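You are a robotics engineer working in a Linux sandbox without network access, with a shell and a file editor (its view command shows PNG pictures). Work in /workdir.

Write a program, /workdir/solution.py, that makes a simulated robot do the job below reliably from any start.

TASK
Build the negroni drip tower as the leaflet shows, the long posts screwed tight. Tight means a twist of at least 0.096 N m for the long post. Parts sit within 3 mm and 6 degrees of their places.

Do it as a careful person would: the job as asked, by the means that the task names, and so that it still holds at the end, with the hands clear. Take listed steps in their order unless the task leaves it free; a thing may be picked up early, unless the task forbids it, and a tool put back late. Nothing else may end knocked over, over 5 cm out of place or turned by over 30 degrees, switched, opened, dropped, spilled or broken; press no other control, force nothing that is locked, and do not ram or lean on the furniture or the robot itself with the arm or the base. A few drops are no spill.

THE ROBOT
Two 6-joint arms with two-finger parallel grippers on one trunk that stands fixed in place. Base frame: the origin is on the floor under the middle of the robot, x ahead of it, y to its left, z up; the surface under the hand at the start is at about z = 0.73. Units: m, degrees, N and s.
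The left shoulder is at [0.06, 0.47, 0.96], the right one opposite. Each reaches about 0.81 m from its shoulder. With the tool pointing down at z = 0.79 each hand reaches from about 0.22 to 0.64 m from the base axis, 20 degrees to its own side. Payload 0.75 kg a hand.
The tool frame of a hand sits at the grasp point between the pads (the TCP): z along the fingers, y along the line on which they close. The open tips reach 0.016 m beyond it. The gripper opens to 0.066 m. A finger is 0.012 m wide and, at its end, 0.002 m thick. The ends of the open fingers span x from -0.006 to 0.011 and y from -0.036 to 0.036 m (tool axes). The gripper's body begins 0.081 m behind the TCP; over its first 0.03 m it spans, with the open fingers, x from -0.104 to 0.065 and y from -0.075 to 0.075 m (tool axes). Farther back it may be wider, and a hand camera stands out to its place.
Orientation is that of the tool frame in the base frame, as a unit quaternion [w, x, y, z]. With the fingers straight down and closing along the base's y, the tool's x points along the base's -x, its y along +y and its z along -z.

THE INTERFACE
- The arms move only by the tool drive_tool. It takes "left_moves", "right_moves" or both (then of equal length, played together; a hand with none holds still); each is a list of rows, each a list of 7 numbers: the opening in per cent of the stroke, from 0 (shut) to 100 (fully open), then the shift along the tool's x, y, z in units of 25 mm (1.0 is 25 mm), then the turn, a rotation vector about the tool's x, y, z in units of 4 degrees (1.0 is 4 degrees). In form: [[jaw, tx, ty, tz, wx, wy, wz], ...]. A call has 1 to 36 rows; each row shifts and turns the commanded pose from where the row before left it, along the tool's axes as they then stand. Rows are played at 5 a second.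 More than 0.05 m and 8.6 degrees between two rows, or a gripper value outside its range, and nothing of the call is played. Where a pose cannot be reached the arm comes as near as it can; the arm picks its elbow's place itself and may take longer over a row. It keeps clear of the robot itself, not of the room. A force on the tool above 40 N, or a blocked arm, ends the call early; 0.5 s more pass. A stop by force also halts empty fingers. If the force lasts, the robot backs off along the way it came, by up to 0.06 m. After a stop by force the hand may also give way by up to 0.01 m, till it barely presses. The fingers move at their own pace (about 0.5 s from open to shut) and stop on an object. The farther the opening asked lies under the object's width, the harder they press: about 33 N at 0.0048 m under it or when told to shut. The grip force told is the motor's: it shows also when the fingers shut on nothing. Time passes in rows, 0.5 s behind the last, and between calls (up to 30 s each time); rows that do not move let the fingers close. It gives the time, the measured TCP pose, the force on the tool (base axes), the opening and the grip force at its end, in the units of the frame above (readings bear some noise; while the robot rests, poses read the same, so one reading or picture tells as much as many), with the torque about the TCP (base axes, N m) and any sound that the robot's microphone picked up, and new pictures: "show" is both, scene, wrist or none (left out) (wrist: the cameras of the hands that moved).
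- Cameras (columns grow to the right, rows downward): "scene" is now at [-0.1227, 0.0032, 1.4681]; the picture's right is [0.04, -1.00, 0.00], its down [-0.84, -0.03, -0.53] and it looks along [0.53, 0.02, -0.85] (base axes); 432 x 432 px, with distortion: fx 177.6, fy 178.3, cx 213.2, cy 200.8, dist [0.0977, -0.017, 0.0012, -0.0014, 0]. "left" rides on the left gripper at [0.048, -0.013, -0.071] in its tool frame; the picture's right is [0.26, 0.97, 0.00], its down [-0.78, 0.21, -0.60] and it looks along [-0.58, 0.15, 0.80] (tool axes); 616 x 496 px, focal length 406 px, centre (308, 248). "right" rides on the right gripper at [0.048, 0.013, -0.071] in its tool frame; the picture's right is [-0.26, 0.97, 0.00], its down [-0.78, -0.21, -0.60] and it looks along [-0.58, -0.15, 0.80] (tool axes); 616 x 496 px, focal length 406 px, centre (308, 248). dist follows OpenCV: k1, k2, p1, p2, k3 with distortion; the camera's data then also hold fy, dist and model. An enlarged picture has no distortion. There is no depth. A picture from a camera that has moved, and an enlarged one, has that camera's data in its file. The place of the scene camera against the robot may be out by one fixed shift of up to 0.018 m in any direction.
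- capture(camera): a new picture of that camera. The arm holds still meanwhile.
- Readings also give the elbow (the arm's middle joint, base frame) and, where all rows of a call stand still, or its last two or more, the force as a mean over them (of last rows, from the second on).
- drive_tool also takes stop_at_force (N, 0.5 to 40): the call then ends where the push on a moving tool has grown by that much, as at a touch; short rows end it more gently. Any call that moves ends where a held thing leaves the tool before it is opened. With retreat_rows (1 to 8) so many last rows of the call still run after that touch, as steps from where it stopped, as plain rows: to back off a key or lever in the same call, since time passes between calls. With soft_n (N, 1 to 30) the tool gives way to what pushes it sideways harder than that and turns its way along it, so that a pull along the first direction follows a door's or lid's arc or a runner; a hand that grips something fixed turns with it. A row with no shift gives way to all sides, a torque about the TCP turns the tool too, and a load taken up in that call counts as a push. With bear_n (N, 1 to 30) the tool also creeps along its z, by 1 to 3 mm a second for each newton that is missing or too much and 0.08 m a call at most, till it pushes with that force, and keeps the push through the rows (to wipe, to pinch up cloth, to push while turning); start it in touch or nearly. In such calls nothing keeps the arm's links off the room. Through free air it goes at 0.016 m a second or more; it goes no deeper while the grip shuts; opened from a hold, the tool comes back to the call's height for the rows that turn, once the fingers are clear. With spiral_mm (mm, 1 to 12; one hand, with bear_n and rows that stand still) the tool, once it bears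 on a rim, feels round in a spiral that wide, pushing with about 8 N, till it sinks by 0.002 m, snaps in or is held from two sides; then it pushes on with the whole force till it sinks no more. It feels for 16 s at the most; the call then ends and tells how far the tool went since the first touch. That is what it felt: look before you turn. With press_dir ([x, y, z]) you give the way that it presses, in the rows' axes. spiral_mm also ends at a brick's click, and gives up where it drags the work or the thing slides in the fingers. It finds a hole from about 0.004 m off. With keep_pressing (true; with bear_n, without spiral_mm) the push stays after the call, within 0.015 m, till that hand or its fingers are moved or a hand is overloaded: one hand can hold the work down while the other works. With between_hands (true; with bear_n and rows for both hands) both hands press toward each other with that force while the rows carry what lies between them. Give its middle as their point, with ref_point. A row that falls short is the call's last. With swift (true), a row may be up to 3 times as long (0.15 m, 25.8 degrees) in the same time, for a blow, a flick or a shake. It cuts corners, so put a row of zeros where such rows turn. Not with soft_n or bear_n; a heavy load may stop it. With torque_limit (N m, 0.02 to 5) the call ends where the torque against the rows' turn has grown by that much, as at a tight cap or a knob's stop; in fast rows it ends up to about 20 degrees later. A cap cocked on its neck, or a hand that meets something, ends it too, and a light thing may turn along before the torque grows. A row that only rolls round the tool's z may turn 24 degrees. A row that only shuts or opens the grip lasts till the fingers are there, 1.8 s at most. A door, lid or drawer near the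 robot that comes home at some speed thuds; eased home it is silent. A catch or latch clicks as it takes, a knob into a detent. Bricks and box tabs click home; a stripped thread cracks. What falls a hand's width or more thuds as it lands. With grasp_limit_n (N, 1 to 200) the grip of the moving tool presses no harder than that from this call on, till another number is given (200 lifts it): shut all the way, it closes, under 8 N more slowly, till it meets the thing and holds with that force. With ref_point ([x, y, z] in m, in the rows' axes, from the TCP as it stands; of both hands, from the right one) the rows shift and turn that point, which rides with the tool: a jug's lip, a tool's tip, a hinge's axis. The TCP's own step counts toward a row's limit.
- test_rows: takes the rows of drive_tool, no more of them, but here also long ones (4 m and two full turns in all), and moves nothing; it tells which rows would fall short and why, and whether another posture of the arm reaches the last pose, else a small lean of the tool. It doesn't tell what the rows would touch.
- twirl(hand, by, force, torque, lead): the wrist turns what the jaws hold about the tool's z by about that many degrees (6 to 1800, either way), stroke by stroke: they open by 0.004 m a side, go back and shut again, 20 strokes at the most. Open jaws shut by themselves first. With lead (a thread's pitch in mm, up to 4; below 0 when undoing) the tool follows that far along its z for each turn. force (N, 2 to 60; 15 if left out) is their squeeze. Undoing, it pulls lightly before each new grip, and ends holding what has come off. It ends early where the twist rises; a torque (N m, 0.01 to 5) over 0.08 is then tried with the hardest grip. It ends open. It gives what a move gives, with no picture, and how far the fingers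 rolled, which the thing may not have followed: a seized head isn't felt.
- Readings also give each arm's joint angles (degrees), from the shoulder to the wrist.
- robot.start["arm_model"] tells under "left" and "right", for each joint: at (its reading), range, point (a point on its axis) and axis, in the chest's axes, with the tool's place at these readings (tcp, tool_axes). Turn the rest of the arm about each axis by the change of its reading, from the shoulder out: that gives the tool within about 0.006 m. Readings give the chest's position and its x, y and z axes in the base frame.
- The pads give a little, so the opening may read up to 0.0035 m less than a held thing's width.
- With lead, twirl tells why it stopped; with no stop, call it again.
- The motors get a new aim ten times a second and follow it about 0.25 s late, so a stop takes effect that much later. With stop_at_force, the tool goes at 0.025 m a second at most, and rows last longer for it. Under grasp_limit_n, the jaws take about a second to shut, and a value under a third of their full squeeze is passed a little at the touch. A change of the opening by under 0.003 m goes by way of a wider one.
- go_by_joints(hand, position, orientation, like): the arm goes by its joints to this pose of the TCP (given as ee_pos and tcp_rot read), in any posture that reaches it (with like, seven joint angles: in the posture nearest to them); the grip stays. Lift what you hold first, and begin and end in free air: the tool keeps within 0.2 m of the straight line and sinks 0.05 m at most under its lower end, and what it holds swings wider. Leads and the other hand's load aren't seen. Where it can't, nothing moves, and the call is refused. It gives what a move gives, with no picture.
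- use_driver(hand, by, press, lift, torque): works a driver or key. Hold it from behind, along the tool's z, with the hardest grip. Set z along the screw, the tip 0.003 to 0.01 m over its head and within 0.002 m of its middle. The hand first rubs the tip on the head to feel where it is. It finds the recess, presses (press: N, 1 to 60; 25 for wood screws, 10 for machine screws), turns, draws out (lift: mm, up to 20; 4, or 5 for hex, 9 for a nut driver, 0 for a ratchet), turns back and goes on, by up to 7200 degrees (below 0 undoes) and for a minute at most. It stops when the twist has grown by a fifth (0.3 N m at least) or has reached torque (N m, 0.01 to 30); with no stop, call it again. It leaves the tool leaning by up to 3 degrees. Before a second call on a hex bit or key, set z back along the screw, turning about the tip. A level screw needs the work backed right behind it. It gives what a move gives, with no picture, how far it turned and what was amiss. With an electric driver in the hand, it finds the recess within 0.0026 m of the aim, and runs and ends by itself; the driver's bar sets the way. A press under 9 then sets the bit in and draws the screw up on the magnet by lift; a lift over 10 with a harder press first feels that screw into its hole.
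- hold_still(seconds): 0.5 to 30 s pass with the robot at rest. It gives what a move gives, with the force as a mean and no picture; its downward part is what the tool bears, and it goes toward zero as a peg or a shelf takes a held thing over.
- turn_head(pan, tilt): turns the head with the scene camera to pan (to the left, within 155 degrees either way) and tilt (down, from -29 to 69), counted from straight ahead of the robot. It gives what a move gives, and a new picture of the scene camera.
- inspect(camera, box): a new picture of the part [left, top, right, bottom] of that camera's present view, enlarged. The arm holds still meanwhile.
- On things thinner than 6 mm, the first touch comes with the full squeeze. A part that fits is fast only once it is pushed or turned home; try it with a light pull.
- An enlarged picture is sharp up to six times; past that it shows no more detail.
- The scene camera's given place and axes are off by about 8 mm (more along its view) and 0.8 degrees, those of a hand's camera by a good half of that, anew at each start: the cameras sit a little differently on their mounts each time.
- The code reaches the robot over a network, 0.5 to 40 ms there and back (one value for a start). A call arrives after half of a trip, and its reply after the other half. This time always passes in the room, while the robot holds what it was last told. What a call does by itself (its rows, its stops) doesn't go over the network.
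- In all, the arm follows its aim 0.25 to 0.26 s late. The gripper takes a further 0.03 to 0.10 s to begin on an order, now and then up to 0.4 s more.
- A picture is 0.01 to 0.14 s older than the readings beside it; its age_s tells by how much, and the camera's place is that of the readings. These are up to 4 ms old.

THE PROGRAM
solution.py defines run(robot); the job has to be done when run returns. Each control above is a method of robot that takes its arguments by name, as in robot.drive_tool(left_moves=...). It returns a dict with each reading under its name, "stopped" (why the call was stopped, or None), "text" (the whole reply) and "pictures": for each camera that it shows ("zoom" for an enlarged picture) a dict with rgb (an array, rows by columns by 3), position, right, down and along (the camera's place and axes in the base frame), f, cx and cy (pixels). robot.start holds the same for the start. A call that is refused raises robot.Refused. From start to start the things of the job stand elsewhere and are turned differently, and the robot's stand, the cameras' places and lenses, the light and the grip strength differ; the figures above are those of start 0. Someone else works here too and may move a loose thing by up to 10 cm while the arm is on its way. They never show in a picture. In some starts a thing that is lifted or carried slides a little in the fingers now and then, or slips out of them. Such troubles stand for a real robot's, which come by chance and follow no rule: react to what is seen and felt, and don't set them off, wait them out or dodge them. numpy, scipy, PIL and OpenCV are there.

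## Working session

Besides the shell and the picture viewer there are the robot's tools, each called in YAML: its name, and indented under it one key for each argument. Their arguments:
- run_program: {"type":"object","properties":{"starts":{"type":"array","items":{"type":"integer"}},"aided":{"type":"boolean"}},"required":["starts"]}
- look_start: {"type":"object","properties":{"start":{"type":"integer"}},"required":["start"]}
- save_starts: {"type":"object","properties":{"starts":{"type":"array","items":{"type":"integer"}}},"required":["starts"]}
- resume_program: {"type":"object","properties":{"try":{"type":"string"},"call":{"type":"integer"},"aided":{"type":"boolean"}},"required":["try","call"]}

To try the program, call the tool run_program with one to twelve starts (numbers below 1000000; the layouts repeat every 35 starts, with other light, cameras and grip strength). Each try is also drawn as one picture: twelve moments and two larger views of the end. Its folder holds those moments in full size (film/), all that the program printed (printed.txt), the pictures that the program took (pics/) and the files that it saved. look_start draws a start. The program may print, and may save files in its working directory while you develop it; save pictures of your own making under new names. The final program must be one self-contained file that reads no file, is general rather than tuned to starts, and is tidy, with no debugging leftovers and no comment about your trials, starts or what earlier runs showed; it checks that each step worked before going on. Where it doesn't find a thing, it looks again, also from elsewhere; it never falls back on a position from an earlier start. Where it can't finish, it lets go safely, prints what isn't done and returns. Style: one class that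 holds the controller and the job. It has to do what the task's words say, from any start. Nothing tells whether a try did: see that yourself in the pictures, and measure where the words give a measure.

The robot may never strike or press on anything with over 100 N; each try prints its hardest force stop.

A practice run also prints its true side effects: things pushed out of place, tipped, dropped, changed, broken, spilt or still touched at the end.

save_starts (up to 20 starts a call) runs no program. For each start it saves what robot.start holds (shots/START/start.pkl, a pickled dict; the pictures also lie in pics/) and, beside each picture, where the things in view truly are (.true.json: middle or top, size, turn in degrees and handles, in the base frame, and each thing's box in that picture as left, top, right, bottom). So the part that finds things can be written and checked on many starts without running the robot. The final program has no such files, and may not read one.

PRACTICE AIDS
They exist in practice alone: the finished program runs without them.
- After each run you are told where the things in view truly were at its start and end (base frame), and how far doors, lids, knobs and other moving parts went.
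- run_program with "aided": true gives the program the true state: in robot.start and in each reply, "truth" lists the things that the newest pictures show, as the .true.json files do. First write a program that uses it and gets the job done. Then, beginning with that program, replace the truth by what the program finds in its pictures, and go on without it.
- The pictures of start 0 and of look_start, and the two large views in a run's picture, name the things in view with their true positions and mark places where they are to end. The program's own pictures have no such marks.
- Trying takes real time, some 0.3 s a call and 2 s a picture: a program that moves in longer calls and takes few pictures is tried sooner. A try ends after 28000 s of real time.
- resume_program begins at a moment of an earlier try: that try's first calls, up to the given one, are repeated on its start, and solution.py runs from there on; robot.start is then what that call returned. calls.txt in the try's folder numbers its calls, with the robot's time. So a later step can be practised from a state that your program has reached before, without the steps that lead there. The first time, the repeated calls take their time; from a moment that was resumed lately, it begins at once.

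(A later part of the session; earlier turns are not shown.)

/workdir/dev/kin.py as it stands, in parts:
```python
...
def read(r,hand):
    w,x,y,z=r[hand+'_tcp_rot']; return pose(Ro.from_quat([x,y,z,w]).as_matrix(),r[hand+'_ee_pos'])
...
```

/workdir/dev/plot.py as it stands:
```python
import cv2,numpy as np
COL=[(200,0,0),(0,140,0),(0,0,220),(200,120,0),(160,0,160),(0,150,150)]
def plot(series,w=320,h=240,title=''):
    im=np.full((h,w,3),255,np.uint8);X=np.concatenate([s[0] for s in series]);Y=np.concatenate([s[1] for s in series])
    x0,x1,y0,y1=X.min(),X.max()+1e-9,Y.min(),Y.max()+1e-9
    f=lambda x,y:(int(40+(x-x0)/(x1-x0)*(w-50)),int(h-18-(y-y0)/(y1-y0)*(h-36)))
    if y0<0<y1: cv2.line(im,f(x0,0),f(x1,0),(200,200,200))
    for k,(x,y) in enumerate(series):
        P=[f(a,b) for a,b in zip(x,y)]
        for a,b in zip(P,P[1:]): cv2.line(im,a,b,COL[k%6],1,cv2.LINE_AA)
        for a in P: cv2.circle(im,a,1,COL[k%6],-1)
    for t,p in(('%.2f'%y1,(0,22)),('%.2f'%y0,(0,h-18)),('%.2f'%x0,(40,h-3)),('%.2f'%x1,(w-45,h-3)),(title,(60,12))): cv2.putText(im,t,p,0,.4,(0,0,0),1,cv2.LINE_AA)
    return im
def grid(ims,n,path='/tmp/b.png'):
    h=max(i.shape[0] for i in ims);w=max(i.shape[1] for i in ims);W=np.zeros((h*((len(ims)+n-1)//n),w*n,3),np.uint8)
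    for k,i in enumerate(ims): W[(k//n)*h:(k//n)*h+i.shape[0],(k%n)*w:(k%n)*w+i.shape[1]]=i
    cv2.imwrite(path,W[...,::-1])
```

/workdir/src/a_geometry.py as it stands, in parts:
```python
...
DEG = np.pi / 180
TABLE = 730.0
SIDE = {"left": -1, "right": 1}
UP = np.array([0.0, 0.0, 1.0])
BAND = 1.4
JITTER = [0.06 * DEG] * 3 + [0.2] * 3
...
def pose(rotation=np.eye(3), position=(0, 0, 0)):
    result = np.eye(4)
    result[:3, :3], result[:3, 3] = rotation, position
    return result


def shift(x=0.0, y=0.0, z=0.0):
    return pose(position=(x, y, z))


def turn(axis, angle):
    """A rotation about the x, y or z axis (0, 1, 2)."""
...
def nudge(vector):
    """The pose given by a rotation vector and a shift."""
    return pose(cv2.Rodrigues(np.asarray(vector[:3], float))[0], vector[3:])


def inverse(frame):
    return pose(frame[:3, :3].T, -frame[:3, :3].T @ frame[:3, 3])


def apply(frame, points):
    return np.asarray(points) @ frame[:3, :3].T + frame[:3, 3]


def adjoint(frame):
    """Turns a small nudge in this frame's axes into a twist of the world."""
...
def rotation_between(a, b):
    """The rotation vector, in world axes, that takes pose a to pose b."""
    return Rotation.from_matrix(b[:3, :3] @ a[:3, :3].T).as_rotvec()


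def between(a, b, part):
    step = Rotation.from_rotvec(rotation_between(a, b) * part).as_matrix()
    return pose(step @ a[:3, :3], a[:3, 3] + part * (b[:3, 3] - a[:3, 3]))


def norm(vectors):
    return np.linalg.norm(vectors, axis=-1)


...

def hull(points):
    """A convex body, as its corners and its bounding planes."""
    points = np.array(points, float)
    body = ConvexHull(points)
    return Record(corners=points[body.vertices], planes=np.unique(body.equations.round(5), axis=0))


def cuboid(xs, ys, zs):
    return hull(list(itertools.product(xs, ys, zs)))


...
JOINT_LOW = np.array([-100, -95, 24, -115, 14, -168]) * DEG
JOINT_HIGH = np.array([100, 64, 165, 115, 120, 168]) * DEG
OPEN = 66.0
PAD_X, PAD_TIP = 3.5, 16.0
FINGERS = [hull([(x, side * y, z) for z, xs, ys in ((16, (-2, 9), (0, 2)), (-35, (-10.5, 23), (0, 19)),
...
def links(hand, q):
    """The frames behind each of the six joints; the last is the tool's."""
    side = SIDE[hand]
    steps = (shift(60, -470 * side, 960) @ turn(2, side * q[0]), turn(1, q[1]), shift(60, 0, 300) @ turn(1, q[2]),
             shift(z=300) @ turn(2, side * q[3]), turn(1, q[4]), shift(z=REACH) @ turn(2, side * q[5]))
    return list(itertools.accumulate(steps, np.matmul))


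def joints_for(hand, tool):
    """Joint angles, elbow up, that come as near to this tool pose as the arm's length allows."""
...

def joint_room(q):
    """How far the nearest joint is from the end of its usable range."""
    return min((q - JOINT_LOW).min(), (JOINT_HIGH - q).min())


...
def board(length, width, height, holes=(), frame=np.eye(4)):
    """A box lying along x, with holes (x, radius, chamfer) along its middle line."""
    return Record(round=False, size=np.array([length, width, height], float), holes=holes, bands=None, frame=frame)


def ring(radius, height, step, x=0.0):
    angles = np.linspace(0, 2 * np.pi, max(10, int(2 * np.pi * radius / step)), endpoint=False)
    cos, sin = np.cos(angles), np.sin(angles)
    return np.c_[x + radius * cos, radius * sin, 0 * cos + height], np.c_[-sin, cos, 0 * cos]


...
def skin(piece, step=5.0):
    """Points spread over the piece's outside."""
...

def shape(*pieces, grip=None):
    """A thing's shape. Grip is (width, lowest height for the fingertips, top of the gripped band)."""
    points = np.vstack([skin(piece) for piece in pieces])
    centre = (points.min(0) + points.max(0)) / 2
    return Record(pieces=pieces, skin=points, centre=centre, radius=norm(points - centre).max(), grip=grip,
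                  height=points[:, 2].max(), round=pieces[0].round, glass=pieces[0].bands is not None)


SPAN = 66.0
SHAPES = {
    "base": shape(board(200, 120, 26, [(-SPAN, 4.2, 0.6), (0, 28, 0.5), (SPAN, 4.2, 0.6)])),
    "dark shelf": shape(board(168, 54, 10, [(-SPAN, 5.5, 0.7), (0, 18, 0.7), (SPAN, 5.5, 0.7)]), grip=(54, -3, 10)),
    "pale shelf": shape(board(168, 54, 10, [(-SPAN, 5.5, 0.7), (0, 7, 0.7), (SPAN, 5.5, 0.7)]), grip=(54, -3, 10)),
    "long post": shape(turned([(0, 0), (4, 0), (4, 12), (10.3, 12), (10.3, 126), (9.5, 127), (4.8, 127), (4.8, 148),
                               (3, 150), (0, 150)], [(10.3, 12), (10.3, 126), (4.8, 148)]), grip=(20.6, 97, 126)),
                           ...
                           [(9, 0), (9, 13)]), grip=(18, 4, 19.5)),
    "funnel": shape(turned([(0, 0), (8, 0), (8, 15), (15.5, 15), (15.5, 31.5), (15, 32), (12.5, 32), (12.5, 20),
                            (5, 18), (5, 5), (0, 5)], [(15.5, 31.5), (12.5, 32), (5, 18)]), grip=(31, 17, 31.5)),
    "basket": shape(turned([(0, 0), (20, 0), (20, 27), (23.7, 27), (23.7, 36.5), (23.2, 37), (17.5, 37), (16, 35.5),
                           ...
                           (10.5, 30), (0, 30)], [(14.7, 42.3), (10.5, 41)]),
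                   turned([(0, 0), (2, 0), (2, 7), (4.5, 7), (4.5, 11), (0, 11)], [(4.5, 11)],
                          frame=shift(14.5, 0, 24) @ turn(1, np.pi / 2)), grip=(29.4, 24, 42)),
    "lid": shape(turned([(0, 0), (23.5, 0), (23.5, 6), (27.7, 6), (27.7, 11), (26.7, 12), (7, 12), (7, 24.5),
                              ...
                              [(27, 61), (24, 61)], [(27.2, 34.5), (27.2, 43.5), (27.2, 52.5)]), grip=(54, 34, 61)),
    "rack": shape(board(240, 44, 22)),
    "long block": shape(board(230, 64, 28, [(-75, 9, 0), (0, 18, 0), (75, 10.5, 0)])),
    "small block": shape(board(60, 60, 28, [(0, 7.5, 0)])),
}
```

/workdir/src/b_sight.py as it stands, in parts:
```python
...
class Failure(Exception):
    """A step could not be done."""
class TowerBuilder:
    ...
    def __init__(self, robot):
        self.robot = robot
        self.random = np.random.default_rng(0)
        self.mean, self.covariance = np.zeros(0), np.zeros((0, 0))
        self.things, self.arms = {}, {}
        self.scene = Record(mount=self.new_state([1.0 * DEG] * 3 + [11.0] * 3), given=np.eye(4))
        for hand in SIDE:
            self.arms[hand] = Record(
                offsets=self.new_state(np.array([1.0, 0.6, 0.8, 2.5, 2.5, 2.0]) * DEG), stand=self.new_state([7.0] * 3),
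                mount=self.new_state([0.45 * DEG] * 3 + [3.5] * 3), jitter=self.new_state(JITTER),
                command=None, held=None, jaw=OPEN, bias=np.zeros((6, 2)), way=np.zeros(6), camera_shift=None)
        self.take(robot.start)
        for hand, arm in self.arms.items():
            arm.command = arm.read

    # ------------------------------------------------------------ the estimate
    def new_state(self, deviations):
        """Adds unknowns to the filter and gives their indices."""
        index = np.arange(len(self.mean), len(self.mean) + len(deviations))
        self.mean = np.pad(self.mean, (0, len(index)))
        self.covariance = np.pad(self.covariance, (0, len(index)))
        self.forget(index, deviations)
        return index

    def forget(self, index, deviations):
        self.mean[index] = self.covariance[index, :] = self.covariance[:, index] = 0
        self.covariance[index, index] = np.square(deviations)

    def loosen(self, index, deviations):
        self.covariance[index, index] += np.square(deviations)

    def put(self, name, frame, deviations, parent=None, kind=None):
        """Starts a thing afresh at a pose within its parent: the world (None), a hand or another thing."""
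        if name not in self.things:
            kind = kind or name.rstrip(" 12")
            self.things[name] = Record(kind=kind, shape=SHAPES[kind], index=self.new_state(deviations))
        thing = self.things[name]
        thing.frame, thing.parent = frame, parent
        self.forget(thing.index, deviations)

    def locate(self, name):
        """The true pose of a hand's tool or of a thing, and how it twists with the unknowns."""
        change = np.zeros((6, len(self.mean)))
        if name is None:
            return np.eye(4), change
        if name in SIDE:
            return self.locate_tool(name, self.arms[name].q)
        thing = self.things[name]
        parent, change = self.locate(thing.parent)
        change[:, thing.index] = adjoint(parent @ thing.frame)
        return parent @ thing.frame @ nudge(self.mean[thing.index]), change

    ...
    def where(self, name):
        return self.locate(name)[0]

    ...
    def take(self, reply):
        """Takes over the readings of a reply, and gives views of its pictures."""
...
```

```bash
cd /workdir && python3 - <<'E'
s=open('src/a_geometry.py').read()
old=s[s.index('def hull(points):'):s.index('def cuboid')]
s=s.replace(old,'''def cloud(points):
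    """Points with the ball that holds them."""
    centre = (points.min(0) + points.max(0)) / 2
    return Record(points=points, centre=centre, radius=norm(points - centre).max())


def hull(points):
    """A convex body: its corners, their ball and its bounding planes."""
    points = np.array(points, float)
    outside = ConvexHull(points)
    body = cloud(points[outside.vertices])
    body.planes = np.unique(outside.equations.round(4), axis=0)
    return body


''')
s=s.replace('''def joint_room(q):''','''def joint_lag(q):
    """How far each joint comes to rest from its command after moving down (first row) or up."""
    reach = 306 * np.sin(q[1] + 0.2) + 300 * np.sin(q[1] + q[2]) + 50 * np.sin(q[1] + q[2] + q[4])
    return np.array([[0.12, 0.0043 * reach - 0.15, 0.95, 0.24, 0.3, 0.08],
                     [-0.13, 0.0006 * reach - 0.03, 0.03, -0.2, -0.24, -0.1]]) * DEG


def joint_room(q):''')
old=s[s.index('def shape(*pieces'):s.index('SPAN = 66.0')]
s=s.replace(old,'''def shape(*pieces, grip=None):
    """A thing's shape. Grip is (width, lowest height for the fingertips, top of the gripped band)."""
    result, first = cloud(np.vstack([skin(piece) for piece in pieces])), pieces[0]
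    result.pieces, result.grip, result.height = pieces, grip, result.points[:, 2].max()
    result.round, result.glass = first.round, first.bands is not None
    result.body = hull(np.vstack([ring(1.05 * r, z, 99)[0] for r, z in first.profile]) if first.round else result.points)
    return result


''')
s=s.replace('''    "rack": shape(board(240, 44, 22)),
    "long block": shape(board(230, 64, 28, [(-75, 9, 0), (0, 18, 0), (75, 10.5, 0)])),
    "small block": shape(board(60, 60, 28, [(0, 7.5, 0)])),
''','''    "rack": shape(board(230, 60, 22)),
    "long block": shape(board(240, 70, 28, [(-85, 8.5, 0), (-10, 18, 0), (75, 10.5, 0)])),
    "small block": shape(board(60, 60, 28, [(0, 8, 0)])),
    "shelf rest": shape(*(board(14, 168, 14, frame=shift(x)) for x in (-40, 40)), board(66, 14, 8)),
    "leaflet": shape(board(424, 300, 4, frame=turn(0, 60 * DEG) @ shift(y=150))),
''')
s=s.replace('(2, 7), (4.5, 7), (4.5, 11), (0, 11)], [(4.5, 11)]','(2, 7), (4.3, 7), (4.3, 10.3), (0, 10.3)], [(4.3, 10.3)]')
s=s.replace('grip=(29.4, 24, 42)','grip=(29.4, 30, 42)').replace('(8, 15), (15.5, 15)','(8, 16), (15.5, 16)').replace('grip=(31, 17, 31.5)','grip=(31, 18, 31.5)')
open('src/a_geometry.py','w').write(s)
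s=open('src/b_sight.py').read()
s=s.replace("bias=np.zeros((6, 2)), way=np.zeros(6), camera_shift=None)","bias=np.zeros((2, 6)), way=np.zeros(6, int))")
s=s.replace("command=None, held=None,","exact=False, held=None,")
s=s.replace("""        for hand, arm in self.arms.items():
            arm.command = arm.read
""","""        for arm in self.arms.values():
            arm.command = arm.read
""")
old=s[s.index('    def put(self'):s.index('    def locate(self')]
s=s.replace(old,'''    def put(self, name, frame, deviations, parent=None, pivot=None):
        """Starts a thing afresh at a pose within its parent: the world (None), a hand or another thing.

        The deviations are turns about the pivot and shifts, both in the parent's axes.
        """
        if name not in self.things:
            kind = name.rstrip(" 12")
            self.things[name] = Record(kind=kind, shape=SHAPES[kind], index=self.new_state(deviations))
        thing = self.things[name]
        thing.frame, thing.parent = frame, parent
        self.forget(thing.index, np.zeros(6))
        self.doubt(name, deviations, pivot)

    def doubt(self, name, deviations, pivot=None):
        """Adds to the uncertainty of a thing's pose."""
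        thing = self.things[name]
        pivot = apply(thing.frame, thing.shape.centre) if pivot is None else pivot
        ways = adjoint(inverse(thing.frame) @ shift(*pivot)) * deviations
        self.covariance[np.ix_(thing.index, thing.index)] += ways @ ways.T

''')
s=s.replace('''    def loosen(self, index, deviations):
        self.covariance[index, index] += np.square(deviations)

''','''    def fade(self, index, deviations, kept):
        """Keeps only a part of what is known of these unknowns."""
        self.mean[index] *= kept
        self.covariance[index, :] *= kept
        self.covariance[:, index] *= kept
        self.covariance[index, index] += (1 - kept ** 2) * np.square(deviations)

''')
open('src/b_sight.py','w').write(s)
E
cat > src/c_motion.py <<'E'

    # ------------------------------------------------------------ moving the arms

    def joints_at(self, hand, tool):
        """The joint readings at which the tool truly has this pose."""
        arm = self.arms[hand]
        plain = shift(*-self.mean[arm.stand]) @ tool @ inverse(nudge(self.mean[arm.jitter]))
        return joints_for(hand, plain) - self.mean[arm.offsets]

    def lag(self, hand, q):
        arm = self.arms[hand]
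        return (joint_lag(q) + arm.bias)[arm.way, range(6)]

    def lose_command(self, hand):
        """After the robot has moved a hand by itself, its command is only roughly known."""
        arm = self.arms[hand]
        arm.exact, arm.command = False, links(hand, arm.q - self.lag(hand, arm.q))[-1]

    def renew_command(self, hand):
        """Makes the command known exactly again, without much of a move."""
        arm = self.arms[hand]
        command = links(hand, arm.q - self.lag(hand, arm.q))[-1]
        self.take(self.robot.go_by_joints(
            hand=hand, position=list(command[:3, 3] / 1000), like=list(np.insert(arm.q / DEG, 2, 0)),
            orientation=list(np.roll(Rotation.from_matrix(command[:3, :3]).as_quat(), 1))))
        arm.exact, arm.command = True, command

    def drive(self, hand, commands, **options):
        """Plays commanded poses as rows. Gives the hand camera's view where one was asked for."""
        arm, views = self.arms[hand], {}
        for first in range(0, len(commands), 36):
            rows = []
            for command in commands[first:first + 36]:
                step = inverse(arm.command) @ command
                rotation = Rotation.from_matrix(step[:3, :3]).as_rotvec()
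                rows.append([100 * arm.jaw / OPEN, *step[:3, 3] / 25, *rotation / (4 * DEG)])
                arm.command = command
            reply = self.robot.drive_tool(**{hand + "_moves": np.array(rows).tolist()}, **options)
            views = self.take(reply)
            if reply["stopped"]:
                self.lose_command(hand)
                raise Failure(f"the {hand} arm was stopped: {reply['stopped']}")
        return views.get(hand)

    def follow(self, hand, path, free=True):
        """Takes the joints through these readings, one a row, leading each joint by its friction."""
        arm = self.arms[hand]
        start, turned_at, commands = arm.q, arm.q.copy(), []
        for k, q in enumerate(path):
            ahead = path[min(k + 2, len(path) - 1)] - turned_at
            arm.way = np.where(np.abs(ahead) > 0.07 * DEG, ahead > 0, arm.way)
            turned_at = np.where(arm.way, np.maximum(turned_at, q), np.minimum(turned_at, q))
            command = links(hand, q - self.lag(hand, q))[-1]
            last = commands[-1] if commands else arm.command
            count = int(max(norm(command[:3, 3] - last[:3, 3]) / 48, norm(rotation_between(last, command)) / 0.145)) + 1
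            commands += [between(last, command, (n + 1) / count) for n in range(count)]
        self.fade(arm.jitter, JITTER, np.exp(-norm(path[-1] - start) / 0.4))
        self.drive(hand, commands + commands[-1:])
        if free:
            error = arm.q - path[-1]
            sliding = (np.abs(arm.q - start) > 0.15 * DEG) | (error * (2 * arm.way - 1) > 0)
            arm.bias[arm.way, range(6)] += np.where(sliding, 0.6, 0.4) * np.clip(error, -0.6 * DEG, 0.6 * DEG)
            arm.bias = np.clip(arm.bias, -0.8 * DEG, 0.8 * DEG)

    def line(self, hand, start, end, pace):
        """Joint readings along a straight line between two true poses, a pace apart."""
        count = int(max(norm(end[:3, 3] - start[:3, 3]) / pace, norm(rotation_between(start, end)) / (0.006 * pace))) + 1
        return [self.joints_at(hand, between(start, end, (k + 1) / count)) for k in range(count)]

    def slide(self, hand, tool, pace=10.0, free=True):
        """Moves the tool in a straight line to a true pose."""
        path = self.line(hand, self.where(hand), tool, pace)
        if min(joint_room(q) for q in path) < -7 * DEG:
            raise Failure(f"the {hand} arm cannot reach")
        self.follow(hand, path, free)

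    def settle(self, hand, tool, point=(0, 0, 0), tolerance=0.6, tries=4):
        """Corrects the pose till a point that rides with the tool is in its place."""
        for _ in range(tries):
            now = self.where(hand)
            error = (apply(tool, point) - apply(now, point)) * (1, 1, 0.5)
            if norm(error) < tolerance and norm(rotation_between(now, tool)) < 0.8 * DEG:
                return
            self.follow(hand, [self.joints_at(hand, tool)])

    def set_jaw(self, hand, opening):
        arm = self.arms[hand]
        arm.jaw = min(opening, OPEN)
        self.drive(hand, [arm.command] * 3)

    def hand_view(self, hand):
        return self.drive(hand, [self.arms[hand].command], show="wrist")

    # ------------------------------------------------------------ keeping clear

    def surroundings(self, hand, but=()):
        """Point clouds of all that this arm could hit."""
        clouds = [cloud(apply(self.where(name), thing.shape.points)) for name, thing in self.things.items()
                  if name not in but and thing.parent != hand]
        for body, frame in self.bodies(OTHER[hand]):
            corners, parts = apply(frame, body.points), np.linspace(0, 1, 9)[:, None]
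            clouds.append(cloud(np.vstack([a + parts * (b - a) for a, b in itertools.combinations(corners, 2)])))
        return Record(clouds=clouds, centres=np.array([c.centre for c in clouds]),
                      radii=np.array([c.radius for c in clouds]))

    def gaps(self, hand, q, jaw, around, load=(), ease=3.0):
        """Distances from the arm's bodies and its load to the table and to things near. Fingers may come closer."""
        bodies = self.bodies(hand, q, jaw)
        bodies += [(body, bodies[2][1] @ frame) for body, frame in load]
        result = []
        for k, (body, frame) in enumerate(bodies):
            found = [(body.points @ frame[2, :3]).min() + frame[2, 3] - TABLE]
            near = norm(around.centres - apply(frame, body.centre)) < around.radii + body.radius + 25
            if near.any():
                normals = body.planes[:, :3] @ frame[:3, :3].T
                limits = (body.planes[:, 3] - normals @ frame[:3, 3])[:, None]
                found += [(normals @ around.clouds[n].points.T + limits).max(0).min() for n in np.flatnonzero(near)]
            result += [gap + ease * (k < 2) for gap in found]
        return np.array(result)

    def grasp_of(self, name):
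        """The pose of a held thing in its hand."""
        thing = self.things[name]
        return thing.frame @ nudge(self.mean[thing.index])

    def route(self, hand, goal, margin):
        """Joint readings to pass through, on straight joint moves, to get to the goal clear of everything."""
        arm, around = self.arms[hand], self.surroundings(hand)
        load = [(self.things[arm.held].shape.body, self.grasp_of(arm.held))] if arm.held else []
        jaw = arm.gap if arm.held else max(arm.gap, arm.jaw)
        ends = [(links(hand, q)[-1][:3, 3], self.gaps(hand, q, jaw, around, load).min()) for q in (arm.q, goal)]

        def clear(a, b):
            count = int(np.abs(b - a) @ LEVERS / 14) + 1
            for k in self.random.permutation(count):
                q = a + (b - a) * (k + 1) / count
                position = links(hand, q)[-1][:3, 3]
                needed = min(margin, *(gap - 1.5 + 0.2 * norm(position - end) for end, gap in ends))
                if position[0] < 130 or self.gaps(hand, q, jaw, around, load).min() < needed:
                    return False
            return True

        def shortened(path):
            far = next(k for k in range(len(path) - 1, 0, -1) if k == 1 or clear(path[0], path[k]))
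            return [path[far]] + (shortened(path[far:]) if far < len(path) - 1 else [])

        if clear(arm.q, goal):
            return [goal]
        for height in np.array([6, 12, 20, 30]) * DEG:
            vias = [np.clip(q + height * np.array([0, -1.3, 0.6, 0, 0.5, 0]), JOINT_LOW, JOINT_HIGH) for q in (arm.q, goal)]
            if clear(*vias) and clear(arm.q, vias[0]) and clear(vias[1], goal):
                return shortened([arm.q, *vias, goal])
        trees = [[[arm.q]], [[goal]]]
        for attempt in range(900):
            own, other = trees[attempt % 2], trees[1 - attempt % 2]
            branch = own[self.random.integers(len(own))]
            step = self.random.normal((0, -10, 8, 0, 2, 0), (12, 10, 14, 8, 10, 15)) * DEG
            via = branch[-1] + self.random.uniform(0.2, 1.2) * (step + self.random.uniform(0, 0.4) * (other[0][0] - branch[-1]))
            via = np.clip(via, JOINT_LOW, JOINT_HIGH)
            if clear(branch[-1], via):
                own.append(branch + [via])
                nearest = min(other, key=lambda path: np.abs(path[-1] - via) @ LEVERS)
                if clear(via, nearest[-1]):
                    path = own[-1] + nearest[::-1]
                    return shortened(path[::-1] if attempt % 2 else path)
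        raise Failure(f"no free way for the {hand} arm")

    def travel(self, hand, goal, margin=22.0):
        """Moves the arm through free air to these joint readings."""
        arm, path = self.arms[hand], []
        if not arm.exact:
            self.renew_command(hand)
        start = arm.q
        for via in self.route(hand, goal, margin):
            count = int(max(np.abs(via - start) @ LEVERS / 38, np.abs(via - start).max() / (5.5 * DEG))) + 2
            parts = np.linspace(0, 1, count + 1)[1:]
            path += [start + (via - start) * (part - np.sin(2 * np.pi * part) / 18) for part in parts] + [via]
            start = via
        self.follow(hand, path)

    def park(self, hand):
        if np.abs(self.arms[hand].q - PARKED).max() > 4 * DEG:
            self.travel(hand, PARKED)
E
python3 - <<'E'
s=open('/workdir/src/a_geometry.py').read()
s=s.replace('UP = np.array','OTHER = {"left": "right", "right": "left"}\nUP = np.array')
s=s.replace('OPEN = 66.0\n','PARKED = np.array([-5, -21, 114, 0, 87, 0]) * DEG\nLEVERS = np.array([520, 520, 400, 150, 210, 100])\nOPEN = 66.0\n')
open('/workdir/src/a_geometry.py','w').write(s)
E
cd dev; python3 - <<'E'
from lib import *
print(links('left',PARKED)[-1],links('right',PARKED)[-1])
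for s in range(20):
    st=pickle.load(open(f'../shots/{s}/start.pkl','rb'));print(s,st['left_ee_pos'],st['right_ee_pos'],np.round(st['left_joint angles']),np.round(st['right_joint angles']))
E
```

```text
[[  -1.     -0.09    0.    307.15]
 [  -0.09    1.      0.    491.62]
 [  -0.      0.     -1.   1046.18]
 [   0.      0.      0.      1.  ]] [[  -1.      0.09    0.    307.15]
 [   0.09    1.     -0.   -491.62]
 [  -0.      0.     -1.   1046.18]
 [   0.      0.      0.      1.  ]]
0 [0.3547, 0.2209, 1.0603] [0.3391, -0.094, 0.9681] [40.  6.  0. 83.  0. 92. 40.] [53. 24.  0. 75.  0. 83. 53.]
1 [0.3358, 0.3332, 1.0417] [0.3523, -0.0051, 0.9774] [ 26.  -9.   0. 104.  -0.  86.  26.] [ 58.  46.   0.  34.   0. 101.  58.]
2 [0.3546, 0.6781, 0.9703] [0.3147, -0.1594, 1.0597] [-35.   4.   0. 103.  -0.  75. -35.] [51.  9.  0. 79.  0. 93. 50.]
3 [0.4293, 0.2899, 1.0311] [0.2758, -0.0849, 1.0694] [26. 11.  0. 82.  0. 88. 26.] [61. 18.  0. 65.  0. 99. 60.]
4 [0.3201, 0.1501, 1.0125] [0.3562, -0.2177, 1.0681] [51. 11.  0. 84.  0. 85. 51.] [40.  6.  0. 80.  0. 94. 40.]
5 [0.4261, 0.2299, 0.9703] [0.3422, -0.0814, 0.9793] [33. 18.  0. 84. -0. 80. 33.] [54. 26.  0. 69.  0. 86. 54.]
6 [0.3872, 0.2676, 1.0655] [0.2745, -0.0877, 1.0729] [32.  5.  0. 82.  0. 93. 32.] [61. 17.  0. 65.  0. 99. 61.]
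7 [0.3424, 0.302, 1.053] [0.2861, -0.0358, 1.0656] [31. -5.  0. 98.  0. 89. 30.] [ 62.  30.   0.  45.   0. 106.  62.]
8 [0.4034, 0.2891, 1.0333] [0.2751, -0.0833, 1.0474] [28.  6.  0. 87.  0. 87. 28.] [61. 17.  0. 69.  0. 95. 61.]
9 [0.3101, 0.1709, 1.0579] [0.3115, -0.1654, 1.0534] [50.  7.  0. 82.  0. 92. 50.] [50.  7.  0. 82.  0. 92. 50.]
10 [0.3758, 0.1809, 0.998] [0.3928, -0.1383, 0.9694] [42. 15.  0. 82.  0. 84. 42.] [45. 24.  0. 74. -0. 83. 45.]
11 [0.3213, 0.1473, 1.038] [0.3878, -0.1515, 0.9475] [51. 12.  0. 79. -0. 90. 51.] [44. 22.  0. 81. -0. 78. 44.]
12 [0.2735, 0.0937, 1.074] [0.3342, -0.1121, 1.034] [60. 16.  0. 66.  0. 99. 60.] [52. 19.  0. 69.  0. 93. 52.]
13 [0.4344, 0.3177, 1.0321] [0.3428, -0.0814, 1.0154] [22.  9.  0. 84.  0. 88. 22.] [54. 26.  0. 62.  0. 93. 54.]
14 [0.4568, 0.3704, 1.0452] [0.3516, -0.0235, 0.9898] [14. 10.  0. 80.  0. 91. 14.] [57. 40.  0. 42.  0. 98. 56.]
15 [0.3479, 0.2314, 1.0607] [0.3306, -0.1225, 0.9856] [40.  3.  0. 86.  0. 92. 40.] [52. 17.  0. 81. -0. 83. 52.]
16 [0.3483, 0.2311, 1.0397] [0.3349, -0.1057, 0.9873] [40.  4.  0. 90.  0. 88. 40.] [53. 21.  0. 76.  0. 85. 52.]
17 [0.318, 0.1536, 1.0408] [0.2813, -0.0647, 1.0622] [51. 10.  0. 81.  0. 90. 51.] [ 61.  22.   0.  59.   0. 100.  61.]
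18 [0.3473, 0.2328, 1.0582] [0.3395, -0.0934, 1.0186] [40.  3.  0. 86.  0. 91. 39.] [53. 23.  0. 66.  0. 92. 53.]
19 [0.3772, 0.1773, 0.9732] [0.3898, -0.1466, 0.9771] [43. 16.  0. 85.  0. 80. 42.] [44. 22.  0. 76. -0. 83. 44.]
```

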